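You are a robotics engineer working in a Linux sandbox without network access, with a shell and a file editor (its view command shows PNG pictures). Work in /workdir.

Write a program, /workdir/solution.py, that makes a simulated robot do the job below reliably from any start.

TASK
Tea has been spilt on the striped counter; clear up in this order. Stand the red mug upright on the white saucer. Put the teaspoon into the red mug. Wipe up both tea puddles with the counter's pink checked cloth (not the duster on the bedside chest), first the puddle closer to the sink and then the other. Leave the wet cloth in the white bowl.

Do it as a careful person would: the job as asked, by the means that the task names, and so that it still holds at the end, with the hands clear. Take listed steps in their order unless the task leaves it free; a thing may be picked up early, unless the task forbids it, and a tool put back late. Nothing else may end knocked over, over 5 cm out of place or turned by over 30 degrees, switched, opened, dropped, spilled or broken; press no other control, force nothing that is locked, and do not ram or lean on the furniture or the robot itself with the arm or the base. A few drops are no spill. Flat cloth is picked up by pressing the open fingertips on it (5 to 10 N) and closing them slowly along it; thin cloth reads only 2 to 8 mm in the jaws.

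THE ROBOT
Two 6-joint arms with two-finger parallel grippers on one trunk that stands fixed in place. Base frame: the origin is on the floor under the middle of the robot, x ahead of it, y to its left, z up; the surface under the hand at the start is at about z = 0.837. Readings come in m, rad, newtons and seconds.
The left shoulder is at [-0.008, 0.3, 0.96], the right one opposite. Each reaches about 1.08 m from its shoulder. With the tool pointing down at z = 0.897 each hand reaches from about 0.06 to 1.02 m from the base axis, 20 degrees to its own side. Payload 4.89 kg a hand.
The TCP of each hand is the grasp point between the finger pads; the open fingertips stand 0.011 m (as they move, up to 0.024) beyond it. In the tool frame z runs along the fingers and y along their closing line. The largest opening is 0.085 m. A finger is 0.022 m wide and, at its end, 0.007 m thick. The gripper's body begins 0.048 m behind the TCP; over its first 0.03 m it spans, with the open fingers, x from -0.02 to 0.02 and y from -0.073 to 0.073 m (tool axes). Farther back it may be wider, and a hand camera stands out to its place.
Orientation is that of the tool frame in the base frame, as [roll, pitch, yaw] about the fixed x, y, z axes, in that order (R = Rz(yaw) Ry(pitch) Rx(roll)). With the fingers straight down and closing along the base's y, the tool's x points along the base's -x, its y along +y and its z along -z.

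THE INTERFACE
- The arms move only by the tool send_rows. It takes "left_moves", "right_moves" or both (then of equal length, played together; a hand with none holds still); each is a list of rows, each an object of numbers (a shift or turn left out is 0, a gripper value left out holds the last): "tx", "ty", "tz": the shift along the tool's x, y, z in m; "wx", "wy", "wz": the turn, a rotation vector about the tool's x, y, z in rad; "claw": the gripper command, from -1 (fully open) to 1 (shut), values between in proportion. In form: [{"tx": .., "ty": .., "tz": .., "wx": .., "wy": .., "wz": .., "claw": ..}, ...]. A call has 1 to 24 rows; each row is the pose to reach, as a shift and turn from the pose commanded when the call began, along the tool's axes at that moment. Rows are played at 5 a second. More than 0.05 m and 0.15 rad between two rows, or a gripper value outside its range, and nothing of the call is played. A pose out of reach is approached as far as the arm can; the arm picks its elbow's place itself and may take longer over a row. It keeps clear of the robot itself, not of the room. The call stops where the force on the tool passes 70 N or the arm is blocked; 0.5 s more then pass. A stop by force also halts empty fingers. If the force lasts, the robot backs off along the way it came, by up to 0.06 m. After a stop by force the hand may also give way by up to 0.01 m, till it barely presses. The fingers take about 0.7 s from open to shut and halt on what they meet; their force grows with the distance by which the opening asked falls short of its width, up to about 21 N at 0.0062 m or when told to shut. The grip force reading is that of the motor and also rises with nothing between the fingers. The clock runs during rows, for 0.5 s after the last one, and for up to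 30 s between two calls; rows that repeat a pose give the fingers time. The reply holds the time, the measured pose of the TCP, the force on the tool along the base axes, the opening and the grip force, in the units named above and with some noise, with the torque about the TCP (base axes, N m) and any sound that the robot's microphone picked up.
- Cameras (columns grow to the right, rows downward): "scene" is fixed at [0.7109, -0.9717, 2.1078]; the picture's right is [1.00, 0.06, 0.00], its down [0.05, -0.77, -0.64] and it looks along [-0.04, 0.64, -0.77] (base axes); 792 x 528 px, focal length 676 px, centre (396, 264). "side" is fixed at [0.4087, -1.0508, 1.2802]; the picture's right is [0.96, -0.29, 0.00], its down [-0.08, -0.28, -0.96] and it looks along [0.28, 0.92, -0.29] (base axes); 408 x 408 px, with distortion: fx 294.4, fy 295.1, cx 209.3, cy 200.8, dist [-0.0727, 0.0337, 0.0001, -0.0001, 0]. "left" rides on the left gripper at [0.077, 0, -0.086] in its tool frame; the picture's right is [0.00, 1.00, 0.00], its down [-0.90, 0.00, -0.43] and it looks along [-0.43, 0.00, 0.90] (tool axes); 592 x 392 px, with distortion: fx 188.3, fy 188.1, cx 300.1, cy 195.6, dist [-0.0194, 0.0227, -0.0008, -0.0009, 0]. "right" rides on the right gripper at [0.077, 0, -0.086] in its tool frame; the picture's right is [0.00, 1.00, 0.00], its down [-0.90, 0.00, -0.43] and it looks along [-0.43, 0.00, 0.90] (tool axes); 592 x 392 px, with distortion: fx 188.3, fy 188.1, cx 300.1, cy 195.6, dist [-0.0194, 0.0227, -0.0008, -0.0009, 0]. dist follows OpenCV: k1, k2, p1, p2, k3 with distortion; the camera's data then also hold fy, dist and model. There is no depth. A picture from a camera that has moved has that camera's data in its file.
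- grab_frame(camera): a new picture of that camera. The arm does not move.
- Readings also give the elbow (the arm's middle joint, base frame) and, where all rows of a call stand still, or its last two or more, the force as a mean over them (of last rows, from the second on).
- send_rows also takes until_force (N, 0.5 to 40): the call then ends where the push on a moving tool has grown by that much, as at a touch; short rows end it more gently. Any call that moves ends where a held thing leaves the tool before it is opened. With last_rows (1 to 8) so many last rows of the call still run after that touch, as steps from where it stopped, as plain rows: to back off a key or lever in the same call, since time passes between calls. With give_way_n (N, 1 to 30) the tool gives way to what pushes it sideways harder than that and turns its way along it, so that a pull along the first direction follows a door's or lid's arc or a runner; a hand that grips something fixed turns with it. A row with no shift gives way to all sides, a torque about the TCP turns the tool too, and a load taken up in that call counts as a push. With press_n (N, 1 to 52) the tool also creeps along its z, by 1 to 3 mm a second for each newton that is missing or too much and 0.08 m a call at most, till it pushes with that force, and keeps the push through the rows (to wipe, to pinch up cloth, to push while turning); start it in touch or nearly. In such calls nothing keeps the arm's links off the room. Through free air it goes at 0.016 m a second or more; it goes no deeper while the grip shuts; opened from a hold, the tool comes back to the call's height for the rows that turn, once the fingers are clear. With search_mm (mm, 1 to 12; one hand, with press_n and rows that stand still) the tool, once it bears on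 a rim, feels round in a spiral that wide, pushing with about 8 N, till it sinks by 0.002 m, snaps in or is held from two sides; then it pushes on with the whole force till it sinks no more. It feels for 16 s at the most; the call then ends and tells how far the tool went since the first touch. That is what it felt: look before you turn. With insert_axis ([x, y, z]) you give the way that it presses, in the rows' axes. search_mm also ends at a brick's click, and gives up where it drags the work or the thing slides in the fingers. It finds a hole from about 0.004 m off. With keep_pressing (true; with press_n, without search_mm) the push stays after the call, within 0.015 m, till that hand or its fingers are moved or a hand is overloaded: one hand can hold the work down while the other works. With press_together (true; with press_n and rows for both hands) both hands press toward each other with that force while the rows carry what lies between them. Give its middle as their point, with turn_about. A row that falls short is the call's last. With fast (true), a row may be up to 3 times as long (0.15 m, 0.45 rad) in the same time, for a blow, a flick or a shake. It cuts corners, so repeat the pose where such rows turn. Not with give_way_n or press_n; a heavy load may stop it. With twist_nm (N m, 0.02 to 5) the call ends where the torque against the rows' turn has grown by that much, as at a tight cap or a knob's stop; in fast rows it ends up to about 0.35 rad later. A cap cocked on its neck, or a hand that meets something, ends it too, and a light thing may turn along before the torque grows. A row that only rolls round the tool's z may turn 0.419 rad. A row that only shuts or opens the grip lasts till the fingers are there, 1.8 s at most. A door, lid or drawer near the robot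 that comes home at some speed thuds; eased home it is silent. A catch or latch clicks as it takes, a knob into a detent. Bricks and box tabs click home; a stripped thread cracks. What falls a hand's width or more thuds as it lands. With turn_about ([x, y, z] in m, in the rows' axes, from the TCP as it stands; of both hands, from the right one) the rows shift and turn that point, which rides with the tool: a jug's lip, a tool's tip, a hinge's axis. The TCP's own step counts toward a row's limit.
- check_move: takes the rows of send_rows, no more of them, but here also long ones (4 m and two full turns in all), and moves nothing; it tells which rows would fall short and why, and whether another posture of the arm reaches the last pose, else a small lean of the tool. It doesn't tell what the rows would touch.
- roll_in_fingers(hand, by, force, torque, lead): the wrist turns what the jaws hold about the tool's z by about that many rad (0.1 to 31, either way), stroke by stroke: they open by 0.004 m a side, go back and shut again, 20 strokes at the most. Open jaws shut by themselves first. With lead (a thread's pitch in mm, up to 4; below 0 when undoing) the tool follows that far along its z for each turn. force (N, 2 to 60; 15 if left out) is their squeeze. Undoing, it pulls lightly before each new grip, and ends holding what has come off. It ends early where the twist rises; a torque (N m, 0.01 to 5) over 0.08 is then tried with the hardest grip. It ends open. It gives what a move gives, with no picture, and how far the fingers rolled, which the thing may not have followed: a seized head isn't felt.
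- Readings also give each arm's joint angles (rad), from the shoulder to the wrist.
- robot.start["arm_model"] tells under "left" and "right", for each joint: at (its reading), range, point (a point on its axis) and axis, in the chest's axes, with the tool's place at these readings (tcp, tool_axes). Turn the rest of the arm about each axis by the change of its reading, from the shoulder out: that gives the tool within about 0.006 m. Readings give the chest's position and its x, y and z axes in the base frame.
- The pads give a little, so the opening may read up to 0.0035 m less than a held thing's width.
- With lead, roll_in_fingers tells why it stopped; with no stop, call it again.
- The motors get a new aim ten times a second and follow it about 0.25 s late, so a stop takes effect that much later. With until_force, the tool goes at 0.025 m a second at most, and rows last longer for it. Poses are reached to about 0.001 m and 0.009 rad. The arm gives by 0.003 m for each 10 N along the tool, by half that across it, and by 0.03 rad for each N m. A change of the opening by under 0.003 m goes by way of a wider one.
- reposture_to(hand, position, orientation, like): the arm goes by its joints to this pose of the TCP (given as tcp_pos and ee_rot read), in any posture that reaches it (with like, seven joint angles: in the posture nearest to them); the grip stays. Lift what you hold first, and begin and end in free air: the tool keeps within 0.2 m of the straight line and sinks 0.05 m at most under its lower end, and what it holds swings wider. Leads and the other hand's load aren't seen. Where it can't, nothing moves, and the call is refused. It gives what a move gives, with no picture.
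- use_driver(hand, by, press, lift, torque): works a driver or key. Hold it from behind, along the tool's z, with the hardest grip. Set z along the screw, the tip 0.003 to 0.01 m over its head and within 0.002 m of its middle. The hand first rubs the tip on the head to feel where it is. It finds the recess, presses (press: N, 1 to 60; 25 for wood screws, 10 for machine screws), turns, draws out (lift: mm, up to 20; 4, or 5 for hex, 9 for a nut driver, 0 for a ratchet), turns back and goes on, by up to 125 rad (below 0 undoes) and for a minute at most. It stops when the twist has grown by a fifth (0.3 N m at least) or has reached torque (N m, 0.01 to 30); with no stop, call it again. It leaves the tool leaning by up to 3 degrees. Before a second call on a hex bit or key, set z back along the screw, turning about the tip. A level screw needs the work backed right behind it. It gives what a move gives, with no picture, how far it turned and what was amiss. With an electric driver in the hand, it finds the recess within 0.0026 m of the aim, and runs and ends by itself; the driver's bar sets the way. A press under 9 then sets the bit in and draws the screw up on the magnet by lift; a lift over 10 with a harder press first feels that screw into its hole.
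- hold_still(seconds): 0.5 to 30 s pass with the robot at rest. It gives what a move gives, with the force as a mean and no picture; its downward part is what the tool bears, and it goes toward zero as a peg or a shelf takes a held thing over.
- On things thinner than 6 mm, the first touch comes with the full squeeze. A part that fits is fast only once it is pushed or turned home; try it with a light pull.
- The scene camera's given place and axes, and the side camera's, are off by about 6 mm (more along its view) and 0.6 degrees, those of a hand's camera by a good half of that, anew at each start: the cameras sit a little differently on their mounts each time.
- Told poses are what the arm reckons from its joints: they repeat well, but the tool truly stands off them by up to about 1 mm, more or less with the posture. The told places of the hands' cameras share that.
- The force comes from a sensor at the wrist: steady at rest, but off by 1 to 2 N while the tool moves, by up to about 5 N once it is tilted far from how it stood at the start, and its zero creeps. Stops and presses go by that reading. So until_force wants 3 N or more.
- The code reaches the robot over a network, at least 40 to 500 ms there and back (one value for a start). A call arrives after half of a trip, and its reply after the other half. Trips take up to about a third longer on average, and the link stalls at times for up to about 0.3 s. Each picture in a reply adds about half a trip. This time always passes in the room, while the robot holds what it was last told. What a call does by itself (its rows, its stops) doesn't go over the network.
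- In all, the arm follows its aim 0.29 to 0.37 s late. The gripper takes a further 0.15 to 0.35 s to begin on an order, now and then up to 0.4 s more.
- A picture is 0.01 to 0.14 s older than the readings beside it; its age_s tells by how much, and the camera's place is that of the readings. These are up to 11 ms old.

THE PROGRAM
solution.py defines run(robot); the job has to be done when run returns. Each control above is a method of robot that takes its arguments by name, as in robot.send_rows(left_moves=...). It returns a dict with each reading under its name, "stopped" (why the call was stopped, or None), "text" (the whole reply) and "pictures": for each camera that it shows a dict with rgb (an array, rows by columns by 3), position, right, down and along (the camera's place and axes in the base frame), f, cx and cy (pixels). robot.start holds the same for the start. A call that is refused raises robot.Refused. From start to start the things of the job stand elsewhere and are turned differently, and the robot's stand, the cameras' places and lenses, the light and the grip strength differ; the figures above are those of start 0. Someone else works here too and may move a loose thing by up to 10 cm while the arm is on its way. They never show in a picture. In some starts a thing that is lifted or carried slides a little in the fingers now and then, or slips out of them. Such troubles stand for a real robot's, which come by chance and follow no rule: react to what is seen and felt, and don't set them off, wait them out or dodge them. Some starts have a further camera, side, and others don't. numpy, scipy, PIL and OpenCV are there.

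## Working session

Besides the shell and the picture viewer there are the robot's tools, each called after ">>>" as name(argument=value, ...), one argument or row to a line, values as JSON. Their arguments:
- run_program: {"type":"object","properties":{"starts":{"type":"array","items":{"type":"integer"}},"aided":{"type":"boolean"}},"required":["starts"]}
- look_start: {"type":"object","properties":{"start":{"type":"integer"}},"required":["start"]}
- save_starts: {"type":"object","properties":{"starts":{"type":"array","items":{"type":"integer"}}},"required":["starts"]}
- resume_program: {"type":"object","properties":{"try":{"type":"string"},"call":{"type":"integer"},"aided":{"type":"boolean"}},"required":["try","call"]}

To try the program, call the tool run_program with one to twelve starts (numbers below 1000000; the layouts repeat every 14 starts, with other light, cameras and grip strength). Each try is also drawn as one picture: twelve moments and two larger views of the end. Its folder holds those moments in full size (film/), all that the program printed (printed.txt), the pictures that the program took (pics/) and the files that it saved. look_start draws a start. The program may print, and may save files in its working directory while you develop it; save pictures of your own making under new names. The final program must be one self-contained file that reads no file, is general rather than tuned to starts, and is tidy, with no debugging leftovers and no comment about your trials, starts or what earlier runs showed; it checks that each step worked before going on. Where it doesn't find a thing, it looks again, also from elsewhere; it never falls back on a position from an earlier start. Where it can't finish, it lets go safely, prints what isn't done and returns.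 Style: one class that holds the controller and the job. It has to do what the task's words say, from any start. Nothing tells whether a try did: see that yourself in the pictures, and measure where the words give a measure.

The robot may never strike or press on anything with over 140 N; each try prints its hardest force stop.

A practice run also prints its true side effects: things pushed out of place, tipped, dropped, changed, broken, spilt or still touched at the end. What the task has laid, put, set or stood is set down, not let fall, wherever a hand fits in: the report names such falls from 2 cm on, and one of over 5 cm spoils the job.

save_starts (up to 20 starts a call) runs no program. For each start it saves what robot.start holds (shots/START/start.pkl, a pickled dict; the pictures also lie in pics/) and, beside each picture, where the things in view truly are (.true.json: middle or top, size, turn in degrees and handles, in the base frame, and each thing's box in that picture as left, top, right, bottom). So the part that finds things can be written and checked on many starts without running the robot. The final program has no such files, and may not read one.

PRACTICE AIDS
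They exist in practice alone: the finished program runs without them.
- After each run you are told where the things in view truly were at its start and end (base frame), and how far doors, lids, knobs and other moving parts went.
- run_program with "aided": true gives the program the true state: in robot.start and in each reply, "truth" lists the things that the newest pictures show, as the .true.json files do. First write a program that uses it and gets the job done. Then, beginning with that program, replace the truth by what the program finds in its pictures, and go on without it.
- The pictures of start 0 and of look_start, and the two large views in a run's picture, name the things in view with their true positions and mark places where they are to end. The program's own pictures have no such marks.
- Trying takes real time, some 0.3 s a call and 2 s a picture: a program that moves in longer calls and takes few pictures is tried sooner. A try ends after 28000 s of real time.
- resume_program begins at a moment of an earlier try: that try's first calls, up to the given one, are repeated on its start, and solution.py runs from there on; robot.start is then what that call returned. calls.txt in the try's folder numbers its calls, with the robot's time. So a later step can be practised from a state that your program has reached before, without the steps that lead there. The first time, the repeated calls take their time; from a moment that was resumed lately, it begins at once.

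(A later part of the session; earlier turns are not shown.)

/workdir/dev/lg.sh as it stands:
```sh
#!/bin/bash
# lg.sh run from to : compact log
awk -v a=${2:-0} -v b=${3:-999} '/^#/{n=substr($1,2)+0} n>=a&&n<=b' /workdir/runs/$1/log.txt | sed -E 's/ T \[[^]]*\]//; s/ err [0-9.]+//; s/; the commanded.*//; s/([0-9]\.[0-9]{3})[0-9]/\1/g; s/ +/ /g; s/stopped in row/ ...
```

>>> run_program(
  starts=[100,101,102,103,104,105,106,107,108,109,110,111],
  aided=false,
)

```text
start 100: the program ran to its end; ended at 218 s after 109 calls; force stops 0; side effects: none; picture: runs/016_start100/film.png
truly, at the start (base frame, m): mug middle [0.818, -0.064, 0.884], turned -91.0 degrees; saucer middle [0.442, -0.17, 0.847], turned -176.0 degrees; teaspoon middle [0.515, 0.246, 0.844], turned 65.0 degrees; checked cloth middle [0.662, 0.413, 0.847], its own corners [[0.591, 0.363, 0.848], [0.587, 0.445, 0.842], [0.587, 0.447, 0.855], [0.584, 0.38, 0.852]], 19% lying open; cereal bowl middle [0.481, 0.43, 0.871], turned -165.0 degrees; tap nozzle middle [0.941, 0.518, 1.048], turned to -0.0 degrees (shut 0.0, open 28.0); cleaner spray trigger middle [0.47, -0.517, 1.014], turned to -0.0 degrees (shut 0.0, open 22.0); cleaner spray head middle [0.492, -0.525, 0.953], turned -20.0 degrees
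truly, at the end (base frame, m): mug middle [0.44, -0.189, 0.891], turned -92.0 degrees; saucer middle [0.442, -0.17, 0.847], turned -176.0 degrees; teaspoon middle [0.431, -0.19, 0.914], turned 65.0 degrees; checked cloth middle [0.482, 0.431, 0.875], its own corners [[0.435, 0.392, 0.875], [0.426, 0.458, 0.883], [0.426, 0.464, 0.893], [0.425, 0.399, 0.891]], 11% lying open; cereal bowl middle [0.481, 0.43, 0.871], turned -165.0 degrees; nozzle cap middle [0.515, -0.632, 1.031], turned -110.0 degrees; cleaner spray head middle [0.492, -0.525, 0.953], turned -20.0 degrees; cleaner spray trigger middle [0.47, -0.517, 1.014], turned to -0.0 degrees (shut 0.0, open 22.0); washing-up liquid middle [0.515, -0.632, 0.935], turned -110.0 degrees; cleaner spray bottle middle [0.51, -0.532, 0.921], turned -20.0 degrees; tumbler middle [0.39, -0.639, 0.883], turned -90.0 degrees; mug middle [0.388, -0.524, 0.884], turned 70.0 degrees; sponge middle [0.39, -0.422, 0.853]
truly, parts that move: tap nozzle turns from 0 (shut) to 28 (open) degrees: -0 at the start, -0 to -0 on the way, -0 at the end; cleaner spray trigger turns from 0 (shut) to 22 (open) degrees: -0 at the start, -0 to -0 on the way, -0 at the end; top counter drawer slides from 0 (shut) to 380 (open) mm: 0 at the start, 0 to 0 on the way, 0 at the end; right sink cupboard door turns from 0 (shut) to 100 (open) degrees: 0 at the start, 0 to 0 on the way, 0 at the end; tap lever turns from 0 (shut) to 90 (open) degrees: 0 at the start, 0 to 0 on the way, 0 at the end; tap hose turns from 0 (shut) to 22 (open) degrees: -0 at the start, -0 to -0 on the way, -0 at the end; middle counter drawer slides from 0 (shut) to 380 (open) mm: 0 at the start, 0 to 0 on the way, 0 at the end
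Trying to put the spoon into the mug: the spoon did not come up with the fingers
All done.

start 101: the program ran to its end; ended at 192 s after 93 calls; force stops 0; side effects: none; picture: runs/016_start101/film.png
truly, at the start (base frame, m): mug middle [1.028, -0.17, 0.884], turned 171.0 degrees; saucer middle [0.453, -0.128, 0.847], turned 138.0 degrees; teaspoon middle [0.45, 0.139, 0.844], turned -9.0 degrees; checked cloth middle [0.712, 0.413, 0.847], its own corners [[0.641, 0.363, 0.848], [0.637, 0.445, 0.842], [0.637, 0.447, 0.855], [0.634, 0.38, 0.852]], 19% lying open; cereal bowl middle [0.482, 0.453, 0.871], turned -131.0 degrees; cleaner spray trigger middle [0.52, -0.528, 1.014], turned to -0.0 degrees (shut 0.0, open 22.0); cleaner spray head middle [0.542, -0.536, 0.953], turned -20.0 degrees; nozzle cap middle [0.565, -0.643, 1.031], turned -110.0 degrees; mug middle [0.438, -0.536, 0.884], turned 70.0 degrees; washing-up liquid middle [0.565, -0.643, 0.935], turned -110.0 degrees; cleaner spray bottle middle [0.56, -0.543, 0.921], turned -20.0 degrees; tumbler middle [0.44, -0.65, 0.883], turned -90.0 degrees; sponge middle [0.44, -0.433, 0.853]; sink plug middle [0.555, -0.433, 0.851], turned -90.0 degrees
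truly, at the end (base frame, m): mug middle [0.441, -0.131, 0.891], turned 171.0 degrees; saucer middle [0.453, -0.128, 0.847], turned 138.0 degrees; teaspoon middle [0.441, -0.124, 0.913], turned -32.0 degrees; checked cloth middle [0.484, 0.454, 0.874], its own corners [[0.434, 0.418, 0.877], [0.428, 0.482, 0.88], [0.429, 0.489, 0.888], [0.424, 0.424, 0.891]], 11% lying open; cereal bowl middle [0.482, 0.453, 0.871], turned -131.0 degrees; nozzle cap middle [0.565, -0.643, 1.031], turned -110.0 degrees; cleaner spray head middle [0.542, -0.536, 0.953], turned -20.0 degrees; cleaner spray trigger middle [0.52, -0.528, 1.014], turned to -0.0 degrees (shut 0.0, open 22.0); washing-up liquid middle [0.565, -0.643, 0.935], turned -110.0 degrees; cleaner spray bottle middle [0.56, -0.543, 0.921], turned -20.0 degrees; mug middle [0.438, -0.536, 0.884], turned 70.0 degrees; tumbler middle [0.44, -0.65, 0.883], turned -90.0 degrees; sponge middle [0.44, -0.433, 0.853]
truly, parts that move: cleaner spray trigger turns from 0 (shut) to 22 (open) degrees: -0 at the start, -0 to -0 on the way, -0 at the end; top counter drawer slides from 0 (shut) to 380 (open) mm: 0 at the start, 0 to 0 on the way, 0 at the end; right sink cupboard door turns from 0 (shut) to 100 (open) degrees: 0 at the start, 0 to 0 on the way, 0 at the end; tap nozzle turns from 0 (shut) to 28 (open) degrees: -0 at the start, -0 to -0 on the way, -0 at the end; tap lever turns from 0 (shut) to 90 (open) degrees: 0 at the start, 0 to 0 on the way, 0 at the end; tap hose turns from 0 (shut) to 22 (open) degrees: -0 at the start, -0 to -0 on the way, -0 at the end; middle counter drawer slides from 0 (shut) to 380 (open) mm: 0 at the start, 0 to 0 on the way, 0 at the end
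All done.

start 102: the program ran to its end; ended at 216 s after 94 calls; force stops 0; side effects: none; picture: runs/016_start102/film.png
truly, at the start (base frame, m): mug middle [0.982, -0.269, 0.884], turned 77.0 degrees; saucer middle [0.452, -0.204, 0.847], turned -10.0 degrees; teaspoon middle [0.339, 0.049, 0.844], turned 149.0 degrees; checked cloth middle [0.612, 0.313, 0.847], its own corners [[0.541, 0.263, 0.848], [0.537, 0.345, 0.842], [0.537, 0.347, 0.855], [0.534, 0.28, 0.852]], 19% lying open; cereal bowl middle [0.346, 0.319, 0.871], turned -154.0 degrees; cleaner spray head middle [0.442, -0.592, 0.953], turned -20.0 degrees; cleaner spray trigger middle [0.42, -0.584, 1.014], turned to -0.0 degrees (shut 0.0, open 22.0); sink plug middle [0.455, -0.489, 0.851], turned -90.0 degrees; sponge middle [0.34, -0.489, 0.853]; cleaner spray bottle middle [0.46, -0.599, 0.921], turned -20.0 degrees; nozzle cap middle [0.465, -0.699, 1.031], turned -110.0 degrees; tap nozzle middle [0.891, 0.418, 1.048], turned to -0.0 degrees (shut 0.0, open 28.0)
truly, at the end (base frame, m): mug middle [0.457, -0.189, 0.891], turned 74.0 degrees; saucer middle [0.452, -0.204, 0.847], turned -10.0 degrees; teaspoon middle [0.469, -0.217, 0.913], turned 146.0 degrees; checked cloth middle [0.347, 0.321, 0.875], its own corners [[0.317, 0.267, 0.878], [0.286, 0.335, 0.881], [0.285, 0.337, 0.893], [0.299, 0.274, 0.894]], 11% lying open; cereal bowl middle [0.346, 0.319, 0.871], turned -154.0 degrees; cleaner spray head middle [0.442, -0.592, 0.953], turned -20.0 degrees; nozzle cap middle [0.465, -0.699, 1.031], turned -110.0 degrees; cleaner spray trigger middle [0.42, -0.584, 1.014], turned to -0.0 degrees (shut 0.0, open 22.0); washing-up liquid middle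 [0.465, -0.699, 0.935], turned -110.0 degrees; cleaner spray bottle middle [0.46, -0.599, 0.921], turned -20.0 degrees; mug middle [0.338, -0.592, 0.884], turned 70.0 degrees; tumbler middle [0.34, -0.706, 0.883], turned -90.0 degrees; sink plug middle [0.455, -0.489, 0.851], turned -90.0 degrees; sponge middle [0.34, -0.489, 0.853]
truly, parts that move: cleaner spray trigger turns from 0 (shut) to 22 (open) degrees: -0 at the start, -0 to -0 on the way, -0 at the end; tap nozzle turns from 0 (shut) to 28 (open) degrees: -0 at the start, -0 to -0 on the way, -0 at the end; tap hose turns from 0 (shut) to 22 (open) degrees: -0 at the start, -0 to -0 on the way, -0 at the end; top counter drawer slides from 0 (shut) to 380 (open) mm: 0 at the start, 0 to 0 on the way, 0 at the end; right sink cupboard door turns from 0 (shut) to 100 (open) degrees: 0 at the start, 0 to 0 on the way, 0 at the end; tap lever turns from 0 (shut) to 90 (open) degrees: 0 at the start, 0 to 0 on the way, 0 at the end; middle counter drawer slides from 0 (shut) to 380 (open) mm: 0 at the start, 0 to 0 on the way, 0 at the end
All done.

start 103: the program ran to its end; ended at 237 s after 124 calls; force stops 0; side effects: none; picture: runs/016_start103/film.png
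truly, at the start (base frame, m): mug middle [0.865, -0.213, 0.884], turned -11.0 degrees; saucer middle [0.484, -0.306, 0.847], turned 136.0 degrees; teaspoon middle [0.516, -0.035, 0.844], turned 80.0 degrees; checked cloth middle [0.662, 0.313, 0.847], its own corners [[0.591, 0.263, 0.848], [0.587, 0.345, 0.842], [0.587, 0.347, 0.855], [0.584, 0.28, 0.852]], 19% lying open; cereal bowl middle [0.449, 0.356, 0.871], turned 17.0 degrees; cleaner spray head middle [0.492, -0.633, 0.953], turned -20.0 degrees; cleaner spray trigger middle [0.47, -0.625, 1.014], turned to -0.0 degrees (shut 0.0, open 22.0); sink plug middle [0.505, -0.529, 0.851], turned -90.0 degrees; sponge middle [0.39, -0.529, 0.853]
truly, at the end (base frame, m): mug middle [0.501, -0.314, 0.891], turned -21.0 degrees; saucer middle [0.484, -0.306, 0.847], turned 136.0 degrees; teaspoon middle [0.48, -0.326, 0.913], turned 75.0 degrees; checked cloth middle [0.451, 0.358, 0.875], its own corners [[0.399, 0.322, 0.878], [0.394, 0.383, 0.881], [0.398, 0.391, 0.884], [0.39, 0.328, 0.894]], 11% lying open; cereal bowl middle [0.449, 0.356, 0.871], turned 17.0 degrees; cleaner spray head middle [0.492, -0.633, 0.953], turned -20.0 degrees; cleaner spray trigger middle [0.47, -0.625, 1.014], turned to -0.0 degrees (shut 0.0, open 22.0); nozzle cap middle [0.515, -0.739, 1.031], turned -110.0 degrees; cleaner spray bottle middle [0.51, -0.639, 0.921], turned -20.0 degrees; washing-up liquid middle [0.515, -0.739, 0.935], turned -110.0 degrees; mug middle [0.388, -0.632, 0.884], turned 70.0 degrees; tumbler middle [0.39, -0.746, 0.883], turned -90.0 degrees; sponge middle [0.39, -0.529, 0.853]; sink plug middle [0.505, -0.529, 0.851], turned -90.0 degrees
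truly, parts that move: cleaner spray trigger turns from 0 (shut) to 22 (open) degrees: -0 at the start, -0 to -0 on the way, -0 at the end; tap nozzle turns from 0 (shut) to 28 (open) degrees: -0 at the start, -0 to -0 on the way, -0 at the end; top counter drawer slides from 0 (shut) to 380 (open) mm: 0 at the start, 0 to 0 on the way, 0 at the end; middle counter drawer slides from 0 (shut) to 380 (open) mm: 0 at the start, 0 to 0 on the way, 0 at the end; tap hose turns from 0 (shut) to 22 (open) degrees: -0 at the start, -0 to -0 on the way, -0 at the end; tap lever turns from 0 (shut) to 90 (open) degrees: 0 at the start, 0 to 0 on the way, 0 at the end
Trying to stand the mug on the saucer: the mug is no longer under the hand
All done.

start 104: the program ran to its end; ended at 204 s after 92 calls; force stops 0; side effects: none; picture: runs/016_start104/film.png
truly, at the start (base frame, m): mug middle [0.838, -0.072, 0.884], turned 52.0 degrees; saucer middle [0.472, -0.368, 0.847], turned -164.0 degrees; teaspoon middle [0.533, -0.094, 0.844], turned 74.0 degrees; checked cloth middle [0.662, 0.313, 0.847], its own corners [[0.591, 0.263, 0.848], [0.587, 0.345, 0.842], [0.587, 0.347, 0.855], [0.584, 0.28, 0.852]], 19% lying open; cereal bowl middle [0.423, 0.374, 0.871], turned -43.0 degrees; cleaner spray trigger middle [0.47, -0.624, 1.014], turned to -0.0 degrees (shut 0.0, open 22.0); cleaner spray head middle [0.492, -0.632, 0.953], turned -20.0 degrees
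truly, at the end (base frame, m): mug middle [0.486, -0.357, 0.891], turned 48.0 degrees; saucer middle [0.472, -0.368, 0.847], turned -164.0 degrees; teaspoon middle [0.469, -0.39, 0.913], turned 76.0 degrees; checked cloth middle [0.426, 0.373, 0.875], its own corners [[0.367, 0.353, 0.878], [0.378, 0.416, 0.88], [0.383, 0.423, 0.888], [0.36, 0.362, 0.892]], 11% lying open; cereal bowl middle [0.423, 0.374, 0.871], turned -43.0 degrees; cleaner spray head middle [0.492, -0.632, 0.953], turned -20.0 degrees; cleaner spray trigger middle [0.47, -0.624, 1.014], turned to -0.0 degrees (shut 0.0, open 22.0); nozzle cap middle [0.515, -0.738, 1.031], turned -110.0 degrees; cleaner spray bottle middle [0.51, -0.638, 0.921], turned -20.0 degrees; washing-up liquid middle [0.515, -0.738, 0.935], turned -110.0 degrees; mug middle [0.388, -0.631, 0.884], turned 70.0 degrees; tumbler middle [0.39, -0.745, 0.883], turned -90.0 degrees; sponge middle [0.39, -0.528, 0.853]; sink plug middle [0.505, -0.528, 0.851], turned -90.0 degrees
truly, parts that move: cleaner spray trigger turns from 0 (shut) to 22 (open) degrees: -0 at the start, -0 to -0 on the way, -0 at the end; tap nozzle turns from 0 (shut) to 28 (open) degrees: -0 at the start, -0 to -0 on the way, -0 at the end; top counter drawer slides from 0 (shut) to 380 (open) mm: 0 at the start, 0 to 0 on the way, 0 at the end; middle counter drawer slides from 0 (shut) to 380 (open) mm: 0 at the start, 0 to 0 on the way, 0 at the end; tap lever turns from 0 (shut) to 90 (open) degrees: 0 at the start, 0 to 0 on the way, 0 at the end; tap hose turns from 0 (shut) to 22 (open) degrees: -0 at the start, -0 to -0 on the way, -0 at the end
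All done.

start 105: the program ran to its end; ended at 266 s after 158 calls; force stops 0; side effects: none; picture: runs/016_start105/film.png
truly, at the start (base frame, m): mug middle [0.939, -0.411, 0.884], turned -155.0 degrees; saucer middle [0.577, -0.296, 0.847], turned -142.0 degrees; teaspoon middle [0.441, 0.057, 0.844], turned -156.0 degrees; checked cloth middle [0.662, 0.363, 0.847], its own corners [[0.591, 0.313, 0.848], [0.587, 0.395, 0.842], [0.587, 0.397, 0.855], [0.584, 0.33, 0.852]], 19% lying open; cereal bowl middle [0.38, 0.259, 0.871], turned 98.0 degrees; cleaner spray head middle [0.492, -0.58, 0.953], turned -20.0 degrees; cleaner spray trigger middle [0.47, -0.572, 1.014], turned to -0.0 degrees (shut 0.0, open 22.0); sink plug middle [0.505, -0.476, 0.851], turned -90.0 degrees; sponge middle [0.39, -0.476, 0.853]; cleaner spray bottle middle [0.51, -0.586, 0.921], turned -20.0 degrees; nozzle cap middle [0.515, -0.686, 1.031], turned -110.0 degrees; mug middle [0.388, -0.579, 0.884], turned 70.0 degrees; washing-up liquid middle [0.515, -0.686, 0.935], turned -110.0 degrees
truly, at the end (base frame, m): mug middle [0.561, -0.303, 0.891], turned -154.0 degrees; saucer middle [0.577, -0.296, 0.847], turned -142.0 degrees; teaspoon middle [0.595, -0.288, 0.912], turned -155.0 degrees; checked cloth middle [0.383, 0.258, 0.876], its own corners [[0.33, 0.225, 0.88], [0.329, 0.283, 0.871], [0.329, 0.294, 0.882], [0.317, 0.237, 0.897]], 10% lying open; cereal bowl middle [0.38, 0.259, 0.871], turned 98.0 degrees; cleaner spray head middle [0.492, -0.58, 0.953], turned -20.0 degrees; nozzle cap middle [0.515, -0.686, 1.031], turned -110.0 degrees; cleaner spray trigger middle [0.47, -0.572, 1.014], turned to -0.0 degrees (shut 0.0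, open 22.0); washing-up liquid middle [0.515, -0.686, 0.935], turned -110.0 degrees; cleaner spray bottle middle [0.51, -0.586, 0.921], turned -20.0 degrees; mug middle [0.388, -0.579, 0.884], turned 70.0 degrees; tumbler middle [0.39, -0.693, 0.883], turned -90.0 degrees; sponge middle [0.39, -0.476, 0.853]; sink plug middle [0.505, -0.476, 0.851], turned -90.0 degrees
truly, parts that move: cleaner spray trigger turns from 0 (shut) to 22 (open) degrees: -0 at the start, -0 to -0 on the way, -0 at the end; tap nozzle turns from 0 (shut) to 28 (open) degrees: -0 at the start, -0 to -0 on the way, -0 at the end; top counter drawer slides from 0 (shut) to 380 (open) mm: 0 at the start, 0 to 0 on the way, 0 at the end; middle counter drawer slides from 0 (shut) to 380 (open) mm: 0 at the start, 0 to 0 on the way, 0 at the end; tap lever turns from 0 (shut) to 90 (open) degrees: 0 at the start, 0 to 0 on the way, 0 at the end; tap hose turns from 0 (shut) to 22 (open) degrees: -0 at the start, -0 to -0 on the way, -0 at the end; right sink cupboard door turns from 0 (shut) to 100 (open) degrees: 0 at the start, 0 to 0 on the way, 0 at the end
Trying to put the spoon into the mug: stopped in row 6 (right hand): the held thing left the tool; the commanded pose is now the measured one
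Trying to put the spoon into the mug: the spoon is no longer under the hand
Trying to put the spoon into the mug: stopped in row 3 (right hand): the held thing left the tool; the commanded pose is now the measured one
Trying to wipe the puddle nearer the sink: stopped in row 5 (left hand): the held thing left the tool; the commanded pose is now the measured one
All done.

start 106: the program ran to its end; ended at 229 s after 94 calls; force stops 0; side effects: none; picture: runs/016_start106/film.png
truly, at the start (base frame, m): mug middle [0.963, -0.126, 0.884], turned -30.0 degrees; saucer middle [0.459, -0.297, 0.847], turned -151.0 degrees; teaspoon middle [0.389, 0.054, 0.844], turned -123.0 degrees; checked cloth middle [0.662, 0.413, 0.847], its own corners [[0.591, 0.363, 0.848], [0.587, 0.445, 0.842], [0.587, 0.447, 0.855], [0.584, 0.38, 0.852]], 19% lying open; cereal bowl middle [0.476, 0.44, 0.871], turned 62.0 degrees; cleaner spray head middle [0.515, -0.579, 0.953], turned -20.0 degrees; cleaner spray trigger middle [0.493, -0.571, 1.014], turned to -0.0 degrees (shut 0.0, open 22.0); nozzle cap middle [0.538, -0.685, 1.031], turned -110.0 degrees; mug middle [0.41, -0.578, 0.884], turned 70.0 degrees; cleaner spray bottle middle [0.533, -0.585, 0.921], turned -20.0 degrees; washing-up liquid middle [0.538, -0.685, 0.935], turned -110.0 degrees; tumbler middle [0.413, -0.692, 0.883], turned -90.0 degrees; sponge middle [0.413, -0.475, 0.853]; sink plug middle [0.528, -0.475, 0.851], turned -90.0 degrees
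truly, at the end (base frame, m): mug middle [0.479, -0.299, 0.891], turned 2.0 degrees; saucer middle [0.459, -0.297, 0.847], turned -151.0 degrees; teaspoon middle [0.48, -0.291, 0.913], turned -157.0 degrees; checked cloth middle [0.477, 0.441, 0.874], its own corners [[0.427, 0.406, 0.879], [0.421, 0.467, 0.882], [0.422, 0.474, 0.888], [0.419, 0.41, 0.892]], 11% lying open; cereal bowl middle [0.476, 0.44, 0.871], turned 62.0 degrees; cleaner spray head middle [0.515, -0.579, 0.953], turned -20.0 degrees; nozzle cap middle [0.538, -0.685, 1.031], turned -110.0 degrees; cleaner spray trigger middle [0.493, -0.571, 1.014], turned to -0.0 degrees (shut 0.0, open 22.0); washing-up liquid middle [0.538, -0.685, 0.935], turned -110.0 degrees; cleaner spray bottle middle [0.533, -0.585, 0.921], turned -20.0 degrees; mug middle [0.41, -0.578, 0.884], turned 70.0 degrees; tumbler middle [0.413, -0.692, 0.883], turned -90.0 degrees; sponge middle [0.413, -0.475, 0.853]; sink plug middle [0.528, -0.475, 0.851], turned -90.0 degrees
truly, parts that move: cleaner spray trigger turns from 0 (shut) to 22 (open) degrees: -0 at the start, -0 to -0 on the way, -0 at the end; tap nozzle turns from 0 (shut) to 28 (open) degrees: -0 at the start, -0 to -0 on the way, -0 at the end; top counter drawer slides from 0 (shut) to 380 (open) mm: 0 at the start, 0 to 0 on the way, 0 at the end; tap lever turns from 0 (shut) to 90 (open) degrees: 0 at the start, 0 to 0 on the way, 0 at the end; tap hose turns from 0 (shut) to 22 (open) degrees: -0 at the start, -0 to -0 on the way, -0 at the end
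All done.

start 107: the program ran to its end; ended at 204 s after 94 calls; force stops 0; side effects: none; picture: runs/016_start107/film.png
truly, at the start (base frame, m): mug middle [0.824, -0.37, 0.884], turned -139.0 degrees; saucer middle [0.421, -0.166, 0.847], turned -138.0 degrees; teaspoon middle [0.437, 0.004, 0.844], turned 32.0 degrees; checked cloth middle [0.662, 0.313, 0.847], its own corners [[0.591, 0.263, 0.848], [0.587, 0.345, 0.842], [0.587, 0.347, 0.855], [0.584, 0.28, 0.852]], 19% lying open; cereal bowl middle [0.429, 0.409, 0.871], turned 2.0 degrees; cleaner spray head middle [0.492, -0.634, 0.953], turned -20.0 degrees; tap nozzle middle [0.941, 0.418, 1.048], turned to -0.0 degrees (shut 0.0, open 28.0); cleaner spray trigger middle [0.47, -0.626, 1.014], turned to -0.0 degrees (shut 0.0, open 22.0); sink plug middle [0.505, -0.53, 0.851], turned -90.0 degrees; cleaner spray bottle middle [0.51, -0.64, 0.921], turned -20.0 degrees; sponge middle [0.39, -0.53, 0.853]
truly, at the end (base frame, m): mug middle [0.409, -0.175, 0.891], turned -138.0 degrees; saucer middle [0.421, -0.166, 0.847], turned -138.0 degrees; teaspoon middle [0.403, -0.172, 0.914], turned 31.0 degrees; checked cloth middle [0.431, 0.407, 0.875], its own corners [[0.374, 0.385, 0.88], [0.386, 0.451, 0.877], [0.388, 0.457, 0.887], [0.365, 0.397, 0.893]], 11% lying open; cereal bowl middle [0.429, 0.409, 0.871], turned 2.0 degrees; cleaner spray head middle [0.492, -0.634, 0.953], turned -20.0 degrees; cleaner spray trigger middle [0.47, -0.626, 1.014], turned to -0.0 degrees (shut 0.0, open 22.0); nozzle cap middle [0.515, -0.74, 1.031], turned -110.0 degrees; cleaner spray bottle middle [0.51, -0.64, 0.921], turned -20.0 degrees; washing-up liquid middle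 [0.515, -0.74, 0.935], turned -110.0 degrees; mug middle [0.388, -0.633, 0.884], turned 70.0 degrees; tumbler middle [0.39, -0.747, 0.883], turned -90.0 degrees; sponge middle [0.39, -0.53, 0.853]; sink plug middle [0.505, -0.53, 0.851], turned -90.0 degrees
truly, parts that move: tap nozzle turns from 0 (shut) to 28 (open) degrees: -0 at the start, -0 to -0 on the way, -0 at the end; cleaner spray trigger turns from 0 (shut) to 22 (open) degrees: -0 at the start, -0 to -0 on the way, -0 at the end; top counter drawer slides from 0 (shut) to 380 (open) mm: 0 at the start, 0 to 0 on the way, 0 at the end; tap lever turns from 0 (shut) to 90 (open) degrees: 0 at the start, 0 to 0 on the way, 0 at the end; middle counter drawer slides from 0 (shut) to 380 (open) mm: 0 at the start, 0 to 0 on the way, 0 at the end
All done.

start 108: the program ran to its end; ended at 188 s after 90 calls; force stops 0; side effects: none; picture: runs/016_start108/film.png
truly, at the start (base frame, m): mug middle [0.987, -0.377, 0.884], turned 34.0 degrees; saucer middle [0.474, -0.293, 0.847], turned -24.0 degrees; teaspoon middle [0.39, 0.007, 0.844], turned -51.0 degrees; checked cloth middle [0.662, 0.363, 0.847], its own corners [[0.591, 0.313, 0.848], [0.587, 0.395, 0.842], [0.587, 0.397, 0.855], [0.584, 0.33, 0.852]], 19% lying open; cereal bowl middle [0.434, 0.286, 0.871], turned 145.0 degrees; cleaner spray head middle [0.492, -0.606, 0.953], turned -20.0 degrees; cleaner spray trigger middle [0.47, -0.598, 1.014], turned to -0.0 degrees (shut 0.0, open 22.0); sink plug middle [0.505, -0.502, 0.851], turned -90.0 degrees; cleaner spray bottle middle [0.51, -0.612, 0.921], turned -20.0 degrees; nozzle cap middle [0.515, -0.712, 1.031], turned -110.0 degrees; sponge middle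 [0.39, -0.502, 0.853]
truly, at the end (base frame, m): mug middle [0.49, -0.278, 0.891], turned 38.0 degrees; saucer middle [0.474, -0.293, 0.847], turned -24.0 degrees; teaspoon middle [0.465, -0.271, 0.914], turned -56.0 degrees; checked cloth middle [0.436, 0.287, 0.875], its own corners [[0.386, 0.251, 0.877], [0.379, 0.313, 0.882], [0.38, 0.32, 0.891], [0.377, 0.255, 0.892]], 11% lying open; cereal bowl middle [0.434, 0.286, 0.871], turned 145.0 degrees; cleaner spray head middle [0.492, -0.606, 0.953], turned -20.0 degrees; cleaner spray trigger middle [0.47, -0.598, 1.014], turned to -0.0 degrees (shut 0.0, open 22.0); nozzle cap middle [0.515, -0.712, 1.031], turned -110.0 degrees; cleaner spray bottle middle [0.51, -0.612, 0.921], turned -20.0 degrees; washing-up liquid middle [0.515, -0.712, 0.935], turned -110.0 degrees; mug middle [0.388, -0.605, 0.884], turned 70.0 degrees; tumbler middle [0.39, -0.719, 0.883], turned -90.0 degrees; sponge middle [0.39, -0.502, 0.853]; sink plug middle [0.505, -0.502, 0.851], turned -90.0 degrees
truly, parts that move: cleaner spray trigger turns from 0 (shut) to 22 (open) degrees: -0 at the start, -0 to -0 on the way, -0 at the end; tap nozzle turns from 0 (shut) to 28 (open) degrees: -0 at the start, -0 to -0 on the way, -0 at the end; tap lever turns from 0 (shut) to 90 (open) degrees: 0 at the start, 0 to 0 on the way, 0 at the end
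All done.

start 109: the program ran to its end; ended at 243 s after 105 calls; force stops 0; side effects: none; picture: runs/016_start109/film.png
truly, at the start (base frame, m): mug middle [0.835, -0.396, 0.884], turned -18.0 degrees; saucer middle [0.386, -0.303, 0.847], turned 4.0 degrees; teaspoon middle [0.487, 0.124, 0.844], turned 127.0 degrees; checked cloth middle [0.662, 0.363, 0.847], its own corners [[0.591, 0.313, 0.848], [0.587, 0.395, 0.842], [0.587, 0.397, 0.855], [0.584, 0.33, 0.852]], 19% lying open; cereal bowl middle [0.456, 0.361, 0.871], turned -134.0 degrees
truly, at the end (base frame, m): mug middle [0.405, -0.308, 0.891], turned -8.0 degrees; saucer middle [0.386, -0.303, 0.847], turned 4.0 degrees; teaspoon middle [0.399, -0.321, 0.913], turned 123.0 degrees; checked cloth middle [0.457, 0.365, 0.876], its own corners [[0.406, 0.328, 0.877], [0.402, 0.392, 0.884], [0.402, 0.398, 0.894], [0.397, 0.332, 0.893]], 11% lying open; cereal bowl middle [0.456, 0.361, 0.871], turned -134.0 degrees; cleaner spray head middle [0.525, -0.628, 0.953], turned -20.0 degrees; cleaner spray trigger middle [0.503, -0.62, 1.014], turned to -0.0 degrees (shut 0.0, open 22.0); nozzle cap middle [0.548, -0.735, 1.031], turned -110.0 degrees; cleaner spray bottle middle [0.543, -0.635, 0.921], turned -20.0 degrees; washing-up liquid middle [0.548, -0.735, 0.935], turned -110.0 degrees; mug middle [0.421, -0.628, 0.884], turned 70.0 degrees; tumbler middle [0.423, -0.742, 0.883], turned -90.0 degrees; sponge middle [0.423, -0.525, 0.853]; sink plug middle [0.538, -0.525, 0.851], turned -90.0 degrees
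truly, parts that move: cleaner spray trigger turns from 0 (shut) to 22 (open) degrees: -0 at the start, -0 to -0 on the way, -0 at the end; tap nozzle turns from 0 (shut) to 28 (open) degrees: -0 at the start, -0 to -0 on the way, -0 at the end; top counter drawer slides from 0 (shut) to 380 (open) mm: 0 at the start, 0 to 0 on the way, 0 at the end; middle counter drawer slides from 0 (shut) to 380 (open) mm: 0 at the start, 0 to 0 on the way, 0 at the end; tap lever turns from 0 (shut) to 90 (open) degrees: 0 at the start, 0 to 0 on the way, 0 at the end; tap hose turns from 0 (shut) to 22 (open) degrees: -0 at the start, -0 to -0 on the way, -0 at the end
Trying to stand the mug on the saucer: the fingers have no firm hold on the mug
All done.

start 110: the program ran to its end; ended at 191 s after 92 calls; force stops 0; side effects: none; picture: runs/016_start110/film.png
truly, at the start (base frame, m): mug middle [0.759, -0.341, 0.884], turned -58.0 degrees; saucer middle [0.457, -0.233, 0.847], turned 167.0 degrees; teaspoon middle [0.523, 0.09, 0.844], turned 67.0 degrees; checked cloth middle [0.712, 0.413, 0.847], its own corners [[0.641, 0.363, 0.848], [0.637, 0.445, 0.842], [0.637, 0.447, 0.855], [0.634, 0.38, 0.852]], 19% lying open; cereal bowl middle [0.52, 0.403, 0.871], turned -46.0 degrees; cleaner spray trigger middle [0.52, -0.53, 1.014], turned to -0.0 degrees (shut 0.0, open 22.0); cleaner spray head middle [0.542, -0.538, 0.953], turned -20.0 degrees; sponge middle [0.44, -0.434, 0.853]; sink plug middle [0.555, -0.434, 0.851], turned -90.0 degrees; cleaner spray bottle middle [0.56, -0.544, 0.921], turned -20.0 degrees; mug middle [0.438, -0.537, 0.884], turned 70.0 degrees; nozzle cap middle [0.565, -0.644, 1.031], turned -110.0 degrees
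truly, at the end (base frame, m): mug middle [0.465, -0.245, 0.891], turned -58.0 degrees; saucer middle [0.457, -0.233, 0.847], turned 167.0 degrees; teaspoon middle [0.446, -0.247, 0.913], turned 65.0 degrees; checked cloth middle [0.522, 0.404, 0.875], its own corners [[0.472, 0.367, 0.879], [0.466, 0.431, 0.88], [0.468, 0.437, 0.887], [0.462, 0.373, 0.894]], 11% lying open; cereal bowl middle [0.52, 0.403, 0.871], turned -46.0 degrees; nozzle cap middle [0.565, -0.644, 1.031], turned -110.0 degrees; cleaner spray head middle [0.542, -0.538, 0.953], turned -20.0 degrees; cleaner spray trigger middle [0.52, -0.53, 1.014], turned to -0.0 degrees (shut 0.0, open 22.0); washing-up liquid middle [0.565, -0.644, 0.935], turned -110.0 degrees; cleaner spray bottle middle [0.56, -0.544, 0.921], turned -20.0 degrees; mug middle [0.438, -0.537, 0.884], turned 70.0 degrees; tumbler middle [0.44, -0.651, 0.883], turned -90.0 degrees; sponge middle [0.44, -0.434, 0.853]
truly, parts that move: cleaner spray trigger turns from 0 (shut) to 22 (open) degrees: -0 at the start, -0 to -0 on the way, -0 at the end; top counter drawer slides from 0 (shut) to 380 (open) mm: 0 at the start, 0 to 0 on the way, 0 at the end; middle counter drawer slides from 0 (shut) to 380 (open) mm: 0 at the start, 0 to 0 on the way, 0 at the end; tap nozzle turns from 0 (shut) to 28 (open) degrees: -0 at the start, -0 to -0 on the way, -0 at the end; tap lever turns from 0 (shut) to 90 (open) degrees: 0 at the start, 0 to 0 on the way, 0 at the end; tap hose turns from 0 (shut) to 22 (open) degrees: -0 at the start, -0 to -0 on the way, -0 at the end
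All done.

start 111: the program ran to its end; ended at 233 s after 121 calls; force stops 0; side effects: none; picture: runs/016_start111/film.png
truly, at the start (base frame, m): mug middle [0.689, -0.283, 0.884], turned -105.0 degrees; saucer middle [0.489, -0.235, 0.847], turned 155.0 degrees; teaspoon middle [0.464, -0.022, 0.844], turned 0.0 degrees; checked cloth middle [0.662, 0.413, 0.847], its own corners [[0.591, 0.363, 0.848], [0.587, 0.445, 0.842], [0.587, 0.447, 0.855], [0.584, 0.38, 0.852]], 19% lying open; cereal bowl middle [0.447, 0.384, 0.871], turned 65.0 degrees; cleaner spray trigger middle [0.494, -0.57, 1.014], turned to -0.0 degrees (shut 0.0, open 22.0); cleaner spray head middle [0.516, -0.578, 0.953], turned -20.0 degrees; sink plug middle [0.529, -0.475, 0.851], turned -90.0 degrees
truly, at the end (base frame, m): mug middle [0.483, -0.249, 0.891], turned -109.0 degrees; saucer middle [0.489, -0.235, 0.847], turned 155.0 degrees; teaspoon middle [0.474, -0.22, 0.913], turned -44.0 degrees; checked cloth middle [0.449, 0.387, 0.875], its own corners [[0.398, 0.351, 0.877], [0.393, 0.414, 0.882], [0.393, 0.421, 0.892], [0.389, 0.356, 0.89]], 11% lying open; cereal bowl middle [0.447, 0.384, 0.871], turned 65.0 degrees; cleaner spray head middle [0.516, -0.578, 0.953], turned -20.0 degrees; nozzle cap middle [0.539, -0.685, 1.031], turned -110.0 degrees; cleaner spray trigger middle [0.494, -0.57, 1.014], turned to -0.0 degrees (shut 0.0, open 22.0); washing-up liquid middle [0.539, -0.685, 0.935], turned -110.0 degrees; cleaner spray bottle middle [0.534, -0.585, 0.921], turned -20.0 degrees; mug middle [0.412, -0.578, 0.884], turned 70.0 degrees; tumbler middle [0.414, -0.692, 0.883], turned -90.0 degrees; sponge middle [0.414, -0.475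, 0.853]; sink plug middle [0.529, -0.475, 0.851], turned -90.0 degrees
truly, parts that move: cleaner spray trigger turns from 0 (shut) to 22 (open) degrees: -0 at the start, -0 to -0 on the way, -0 at the end; tap nozzle turns from 0 (shut) to 28 (open) degrees: -0 at the start, -0 to -0 on the way, -0 at the end; tap lever turns from 0 (shut) to 90 (open) degrees: 0 at the start, 0 to 0 on the way, 0 at the end
Trying to stand the mug on the saucer: the mug is no longer under the hand
All done.
```

```bash
cd /workdir; cat dev/t_wipe.py; cd dev; python3 t_wipe.py '016*' ; grep -h "LEFT\|INBOWL\|SHARE" ../runs/016*/log.txt | tr '\n' ';'; ls ../runs/016_start105/film; cd ..; W=150 dev/lg.sh 016_start105 40 140 | grep -v "survey\|look " 
```

```text
from load import *
from PIL import Image
import re
ORD={}
for f in sum([glob.glob('../runs/%s/log.txt'%r) for r in sys.argv[1].split()],[]):
    L=re.findall(r'#(\d+) look left\n(?: .*\n)*LEFT \d+ (\d+)',open(f).read())
    for n,k in L: ORD['%s #%s'%(f.split('/')[2].replace('_start','/'),n)]=int(k!=L[0][1])
rows=[]
for d in allP(sys.argv[1],lambda d:'wipe' in d['by'][:2] and d['by'][0]=='look_beside'):
    pic=d['pic']; pud=sorted(d['seen']['puddles'],key=lambda q:-q.mean(0)[1])[ORD[d['name']]]
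    grid=plane_grid(pud.mean(0),0.1,0.001); top=sample(pic['rgb'].astype(np.float32),project(pic,grid)); st=tea_stain(top_view(pic,grid))
    st-=np.nanmedian(st)
    rows.append(np.concatenate([np.nan_to_num(top),np.repeat(np.nan_to_num(np.clip(st*1000+60,0,255))[...,None],3,2)],0)); print(d['name'],len(tea_left(pic,pud)))
n=6
rows+= [rows[0]*0]*(-len(rows)%n)
Image.fromarray(np.concatenate([np.concatenate(rows[i:i+n],1) for i in range(0,len(rows),n)],0).astype(np.uint8)).save('/tmp/w.png')
016/100 #91 0
016/100 #97 0
016/101 #75 0
016/101 #81 0
016/102 #74 0
016/102 #80 2
016/103 #106 0
016/103 #112 0
016/104 #74 0
016/104 #80 0
016/105 #140 0
016/105 #146 0
016/106 #76 0
016/106 #82 0
016/107 #76 0
016/107 #82 0
016/108 #72 0
016/108 #78 0
016/109 #87 0
016/109 #93 0
016/110 #74 0
016/110 #80 0
016/111 #103 0
016/111 #109 0
SHARE 0.0000;SHARE 0.0864;LEFT 0 597;LEFT 0 631;INBOWL True;SHARE 0.1057;LEFT 0 585;LEFT 0 625;INBOWL True;SHARE 0.2233;LEFT 0 570;LEFT 2 633;INBOWL True;SHARE 0.1372;LEFT 0 582;LEFT 0 627;INBOWL True;SHARE 0.0970;LEFT 0 555;LEFT 0 613;INBOWL True;SHARE 0.0000;SHARE 0.0000;SHARE 0.0000;SHARE 0.1725;LEFT 0 614;LEFT 0 614;INBOWL True;SHARE 0.0864;LEFT 0 574;LEFT 0 612;INBOWL True;SHARE 0.1931;LEFT 0 589;LEFT 0 626;INBOWL True;SHARE 0.0677;LEFT 0 600;LEFT 0 634;INBOWL True;SHARE 0.1703;LEFT 0 590;LEFT 0 614;INBOWL True;SHARE 0.1319;LEFT 0 602;LEFT 0 644;INBOWL True;SHARE 0.0932;LEFT 0 617;LEFT 0 642;INBOWL True;00_0s.png
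01_20s.png
02_51s.png
03_66s.png
04_83s.png
05_100s.png
06_115s.png
07_137s.png
08_163s.png
09_195s.png
10_231s.png
11_266s.png
 find saucer [ 0.576 -0.296] 
 find mug [ 0.575 -0.294 -2.652 0.009 ] 
#41 71.7 r travel<view<spoon_is_in [ 0.604 -0.294 1.042 -0.003 -0.054 ] F [-0.6, -0.3, 0.3] o 0.085 0.1 
#43 75.5 r travel<take_spoon<spoon_into_mug [ 0.476 0.070 0.910 0.416 -0.3 ] F [-1.0, 0.2, 0.2] o 0.035 0.0 
 find spoon [0.44 0.056 3.550] 
#45 77.5 r take_spoon<spoon_into_mug [ 0.448 0.060 0.877 0.407 -0.698 ] F [-2.2, 0.7, 0.6] o 0.035 0.1 
#46 79.1 r touch<take_spoon<spoon_into_mug [ 0.449 0.060 0.861 0.407 -0.698 ] F [-1.9, 0.9, 1.8] o 0.035 0.1 {'until_force': 3} row 3 (right hand): to
#47 80.0 r take_spoon<spoon_into_mug [ 0.449 0.060 0.863 0.407 -0.696 ] F [-2.0, 0.8, 0.0] o 0.035 0.0 
#48 81.7 r take<take_spoon<spoon_into_mug [ 0.449 0.060 0.863 0.407 -0.696 ] F [-2.3, 1.2, 0.2] o 0.006 28.4 
#49 83.0 r take_spoon<spoon_into_mug [ 0.449 0.060 0.897 0.407 -0.702 ] F [-2.8, 1.2, -0.1] o 0.006 28.6 
#50 85.0 r travel<spoon_into_mug [ 0.502 -0.088 0.897 0.401 -0.7 ] F [-2.4, 0.7, 0.1] o 0.0 23.8 row 6 (right hand): the held thing left the tool
Trying to put the spoon into the mug: row 6 (right hand): the held thing left the tool
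#51 87.5 r release<let_go<spoon_into_mug [ 0.502 -0.088 0.897 0.400 -0.701 ] F [-2.2, 1.2, 0.4] o 0.039 0.1 
#52 89.0 r release<let_go<spoon_into_mug [ 0.502 -0.088 0.967 0.400 -0.7 ] F [-2.4, 0.9, -0.4] o 0.039 0.1 
#53 91.4 r travel<spoon_is_in<spoon_into_mug [ 0.604 -0.294 1.042 0.002 -0.056 ] F [-0.1, 0.1, 0.0] o 0.085 0.1 
SHARE 0.000
#55 94.8 r travel<take_spoon<spoon_into_mug [ 0.531 -0.077 0.910 0.402 -0.3 ] F [-0.8, 0.5, 0.5] o 0.035 0.1 
 find spoon None 
#57 96.4 r find_under<take_spoon<spoon_into_mug [ 0.532 -0.077 0.960 0.402 -0.299 ] F [-1.2, 0.5, 0.0] o 0.035 0.1 
 find spoon None 
#59 98.0 r find_under<take_spoon<spoon_into_mug [ 0.531 -0.076 1.010 0.403 -0.302 ] F [-1.2, 0.0, 0.0] o 0.035 0.1 
 find spoon None 
Trying to put the spoon into the mug: the spoon is no longer under the hand
#61 100.3 r travel<spoon_is_in<spoon_into_mug [ 0.604 -0.295 1.041 -0.001 -0.054 ] F [-0.2, 0.3, 0.1] o 0.084 0.0 
SHARE 0.000
 find spoon [0.451 0.030 3.590] 
#85 137.0 r travel<take_spoon<spoon_into_mug [ 0.486 0.048 0.912 0.446 -0.304 ] F [-1.1, 0.5, 0.4] o 0.035 0.1 
 find spoon [0.451 0.031 3.590] 
#87 138.9 r take_spoon<spoon_into_mug [ 0.460 0.035 0.876 0.446 -0.693 ] F [-2.1, 1.4, 0.0] o 0.034 0.2 
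#88 140.5 r touch<take_spoon<spoon_into_mug [ 0.460 0.035 0.861 0.456 -0.702 ] F [-2.5, 1.3, 1.7] o 0.035 0.1 {'until_force': 3} row 3 (right hand): t
#89 141.4 r take_spoon<spoon_into_mug [ 0.460 0.035 0.863 0.454 -0.7 ] F [-2.1, 1.3, 0.1] o 0.035 0.2 
#90 142.5 r take<take_spoon<spoon_into_mug [ 0.460 0.035 0.863 0.455 -0.703 ] F [-2.3, 1.0, 0.5] o 0.006 28.3 
#91 143.8 r take_spoon<spoon_into_mug [ 0.460 0.035 0.897 0.454 -0.703 ] F [-2.3, 1.2, -0.2] o 0.002 1.5 
#92 144.9 r travel<spoon_into_mug [ 0.471 0.006 0.897 0.437 -0.701 ] F [-2.0, 1.0, -0.2] o 0.0 23.7 row 3 (right hand): the held thing left the tool
Trying to put the spoon into the mug: row 3 (right hand): the held thing left the tool
#93 147.2 r release<let_go<spoon_into_mug [ 0.471 0.007 0.897 0.435 -0.705 ] F [-2.6, 1.5, 0.2] o 0.039 0.1 
#94 148.6 r release<let_go<spoon_into_mug [ 0.470 0.007 0.968 0.435 -0.703 ] F [-2.6, 1.1, -0.2] o 0.039 0.1 
#95 151.3 r travel<spoon_is_in<spoon_into_mug [ 0.605 -0.294 1.040 -0.003 -0.054 ] F [-0.4, 0.4, -0.1] o 0.084 0.2 
SHARE 0.000
#97 154.6 r travel<take_spoon<spoon_into_mug [ 0.497 0.018 0.910 0.452 -0.3 ] F [-1.3, 0.6, 0.2] o 0.035 0.2 
 find spoon None 
#99 156.1 r find_under<take_spoon<spoon_into_mug [ 0.497 0.019 0.960 0.452 -0.298 ] F [-1.4, 0.5, -0.2] o 0.035 0.0 
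 find spoon None 
#101 157.7 r find_under<take_spoon<spoon_into_mug [ 0.497 0.019 1.011 0.452 -0.304 ] F [-1.1, 0.2, -0.2] o 0.035 0.0 
 find spoon [0.458 0.042 3.635] 
#103 159.8 r travel<take_spoon<spoon_into_mug [ 0.493 0.060 0.911 0.489 -0.3 ] F [-1.0, 0.2, 0.5] o 0.035 0.0 
 find spoon [0.458 0.043 3.655] 
#105 161.7 r take_spoon<spoon_into_mug [ 0.467 0.048 0.877 0.496 -0.702 ] F [-2.1, 1.1, 0.2] o 0.035 0.1 
#106 163.3 r touch<take_spoon<spoon_into_mug [ 0.468 0.048 0.860 0.496 -0.7 ] F [-2.3, 1.2, 1.3] o 0.035 0.1 {'until_force': 3} row 3 (right hand): to
#107 164.2 r take_spoon<spoon_into_mug [ 0.468 0.048 0.863 0.496 -0.7 ] F [-2.6, 1.3, -0.2] o 0.035 0.2 
#108 165.9 r take<take_spoon<spoon_into_mug [ 0.468 0.048 0.863 0.496 -0.7 ] F [-2.4, 1.2, 0.1] o 0.006 27.3 
#109 167.2 r take_spoon<spoon_into_mug [ 0.468 0.048 0.897 0.496 -0.7 ] F [-1.8, 1.4, -0.3] o 0.006 28.3 
#110 168.8 r travel<spoon_into_mug [ 0.513 -0.094 0.897 0.397 -0.7 ] F [-2.6, 1.5, 0.0] o 0.006 27.5 
#111 172.7 r spoon_into_mug [ 0.580 -0.291 1.046 0.403 0.55 ] F [1.2, 0.1, -0.8] o 0.006 28.0 
 find mug [ 0.574 -0.293 -2.652 0.009 ] 
#113 178.0 r touch<spoon_into_mug [ 0.571 -0.296 0.935 0.401 0.551 ] F [1.3, 0.0, -0.5] o 0.006 28.0 {'until_force': 3} 
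#114 180.3 r release<spoon_into_mug [ 0.571 -0.296 0.935 0.403 0.551 ] F [1.3, 0.3, 0.0] o 0.022 0.0 
#115 182.0 r release<spoon_into_mug [ 0.570 -0.296 1.025 0.401 0.548 ] F [1.5, -0.2, -1.1] o 0.022 0.2 
#116 184.3 r travel<spoon_is_in<spoon_into_mug [ 0.604 -0.294 1.042 -0.005 -0.053 ] F [-0.5, 0.0, 0.3] o 0.085 0.0 
SHARE 0.172
#118 187.3 r rest<travel<view [ 0.449 -0.619 1.250 -0.001 0.005 ] F [0.1, 0.2, -0.5] o 0.085 0.0 
#119 189.3 l travel<view<locate [ 0.655 0.362 1.031 -0.001 0.049 ] F [-0.4, 0.0, 0.3] o 0.085 0.0 
 find cloth (array([0.659, 0.362]), 1848) 
#121 190.7 l travel<take_cloth<wipe [ 0.648 0.361 0.927 -0.001 0.002 ] F [-0.1, 0.0, 0.2] o 0.085 0.1 
#123 194.7 l touch<take_cloth<wipe [ 0.648 0.361 0.856 -0.000 0.003 ] F [-0.6, 0.0, 3.5] o 0.085 0.1 {'until_force': 6} row 11 (left hand): touch
#124 196.7 l take_cloth<wipe<<lambda> [ 0.649 0.362 0.861 -0.001 -0.004 ] F [-0.1, 0.6, 1.2] o 0.069 2.6 {'press_n': 8} row 5 (left hand): the held th
Trying to wipe the puddle nearer the sink: row 5 (left hand): the held thing left the tool
#125 198.2 l release<let_go<take_cloth [ 0.649 0.361 0.861 -0.001 -0.002 ] F [-0.4, 0.0, 0.9] o 0.069 0.2 
#126 199.7 l release<let_go<take_cloth [ 0.649 0.361 0.931 -0.001 -0.002 ] F [-0.1, 0.1, -0.5] o 0.069 0.1 
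#127 201.2 l travel<view<locate [ 0.655 0.362 1.031 -0.000 0.051 ] F [-0.5, 0.3, -0.4] o 0.085 0.1 
 find cloth (array([0.659, 0.360]), 1813) 
#129 202.6 l travel<take_cloth<wipe [ 0.651 0.358 0.927 -0.001 -0.001 ] F [0.0, 0.0, 0.1] o 0.085 0.1 
#131 206.6 l touch<take_cloth<wipe [ 0.652 0.359 0.855 -0.000 -0. ] F [-0.4, -0.4, 3.0] o 0.085 0.6 {'until_force': 6} row 11 (left hand): touch
#132 211.7 l take_cloth<wipe<<lambda> [0.651 0.359 0.868 0.001 0.005 ] F [-0.1, 0.8, 8.2] o 0.018 28.6 {'press_n': 8} 
#133 212.8 l take<take_cloth<wipe [0.651 0.359 0.868 0.001 0.005 ] F [-0.2, 0.8, 8.1] o 0.018 28.6 
#134 214.2 l take_cloth<wipe<<lambda> [0.650 0.359 0.909 0.001 0.002 ] F [-0.1, 0.6, -0.6] o 0.017 27.7 
#135 216.6 l travel<wipe<<lambda> [0.656 0.120 0.891 0.001 0.002 ] F [0.0, -0.4, 0.1] o 0.017 27.9 
#136 218.4 l touch<wipe<<lambda> [0.657 0.120 0.870 0.003 0.002 ] F [-0.2, 0.2, 1.8] o 0.017 28.3 {'until_force': 4} row 4 (left hand): touch
#138 225.2 l wipe<<lambda> [ 0.671 -0.000 0.868 -0.001 -0.003 ] F [-0.1, 3.1, 7.1] o 0.017 28.2 {'press_n': 8} 
#139 227.3 l travel<look_beside<wipe [ 0.703 -0.092 0.984 -0.298 -0. ] F [-0.4, 0.3, -0.4] o 0.017 27.1 
LEFT 0 614
```

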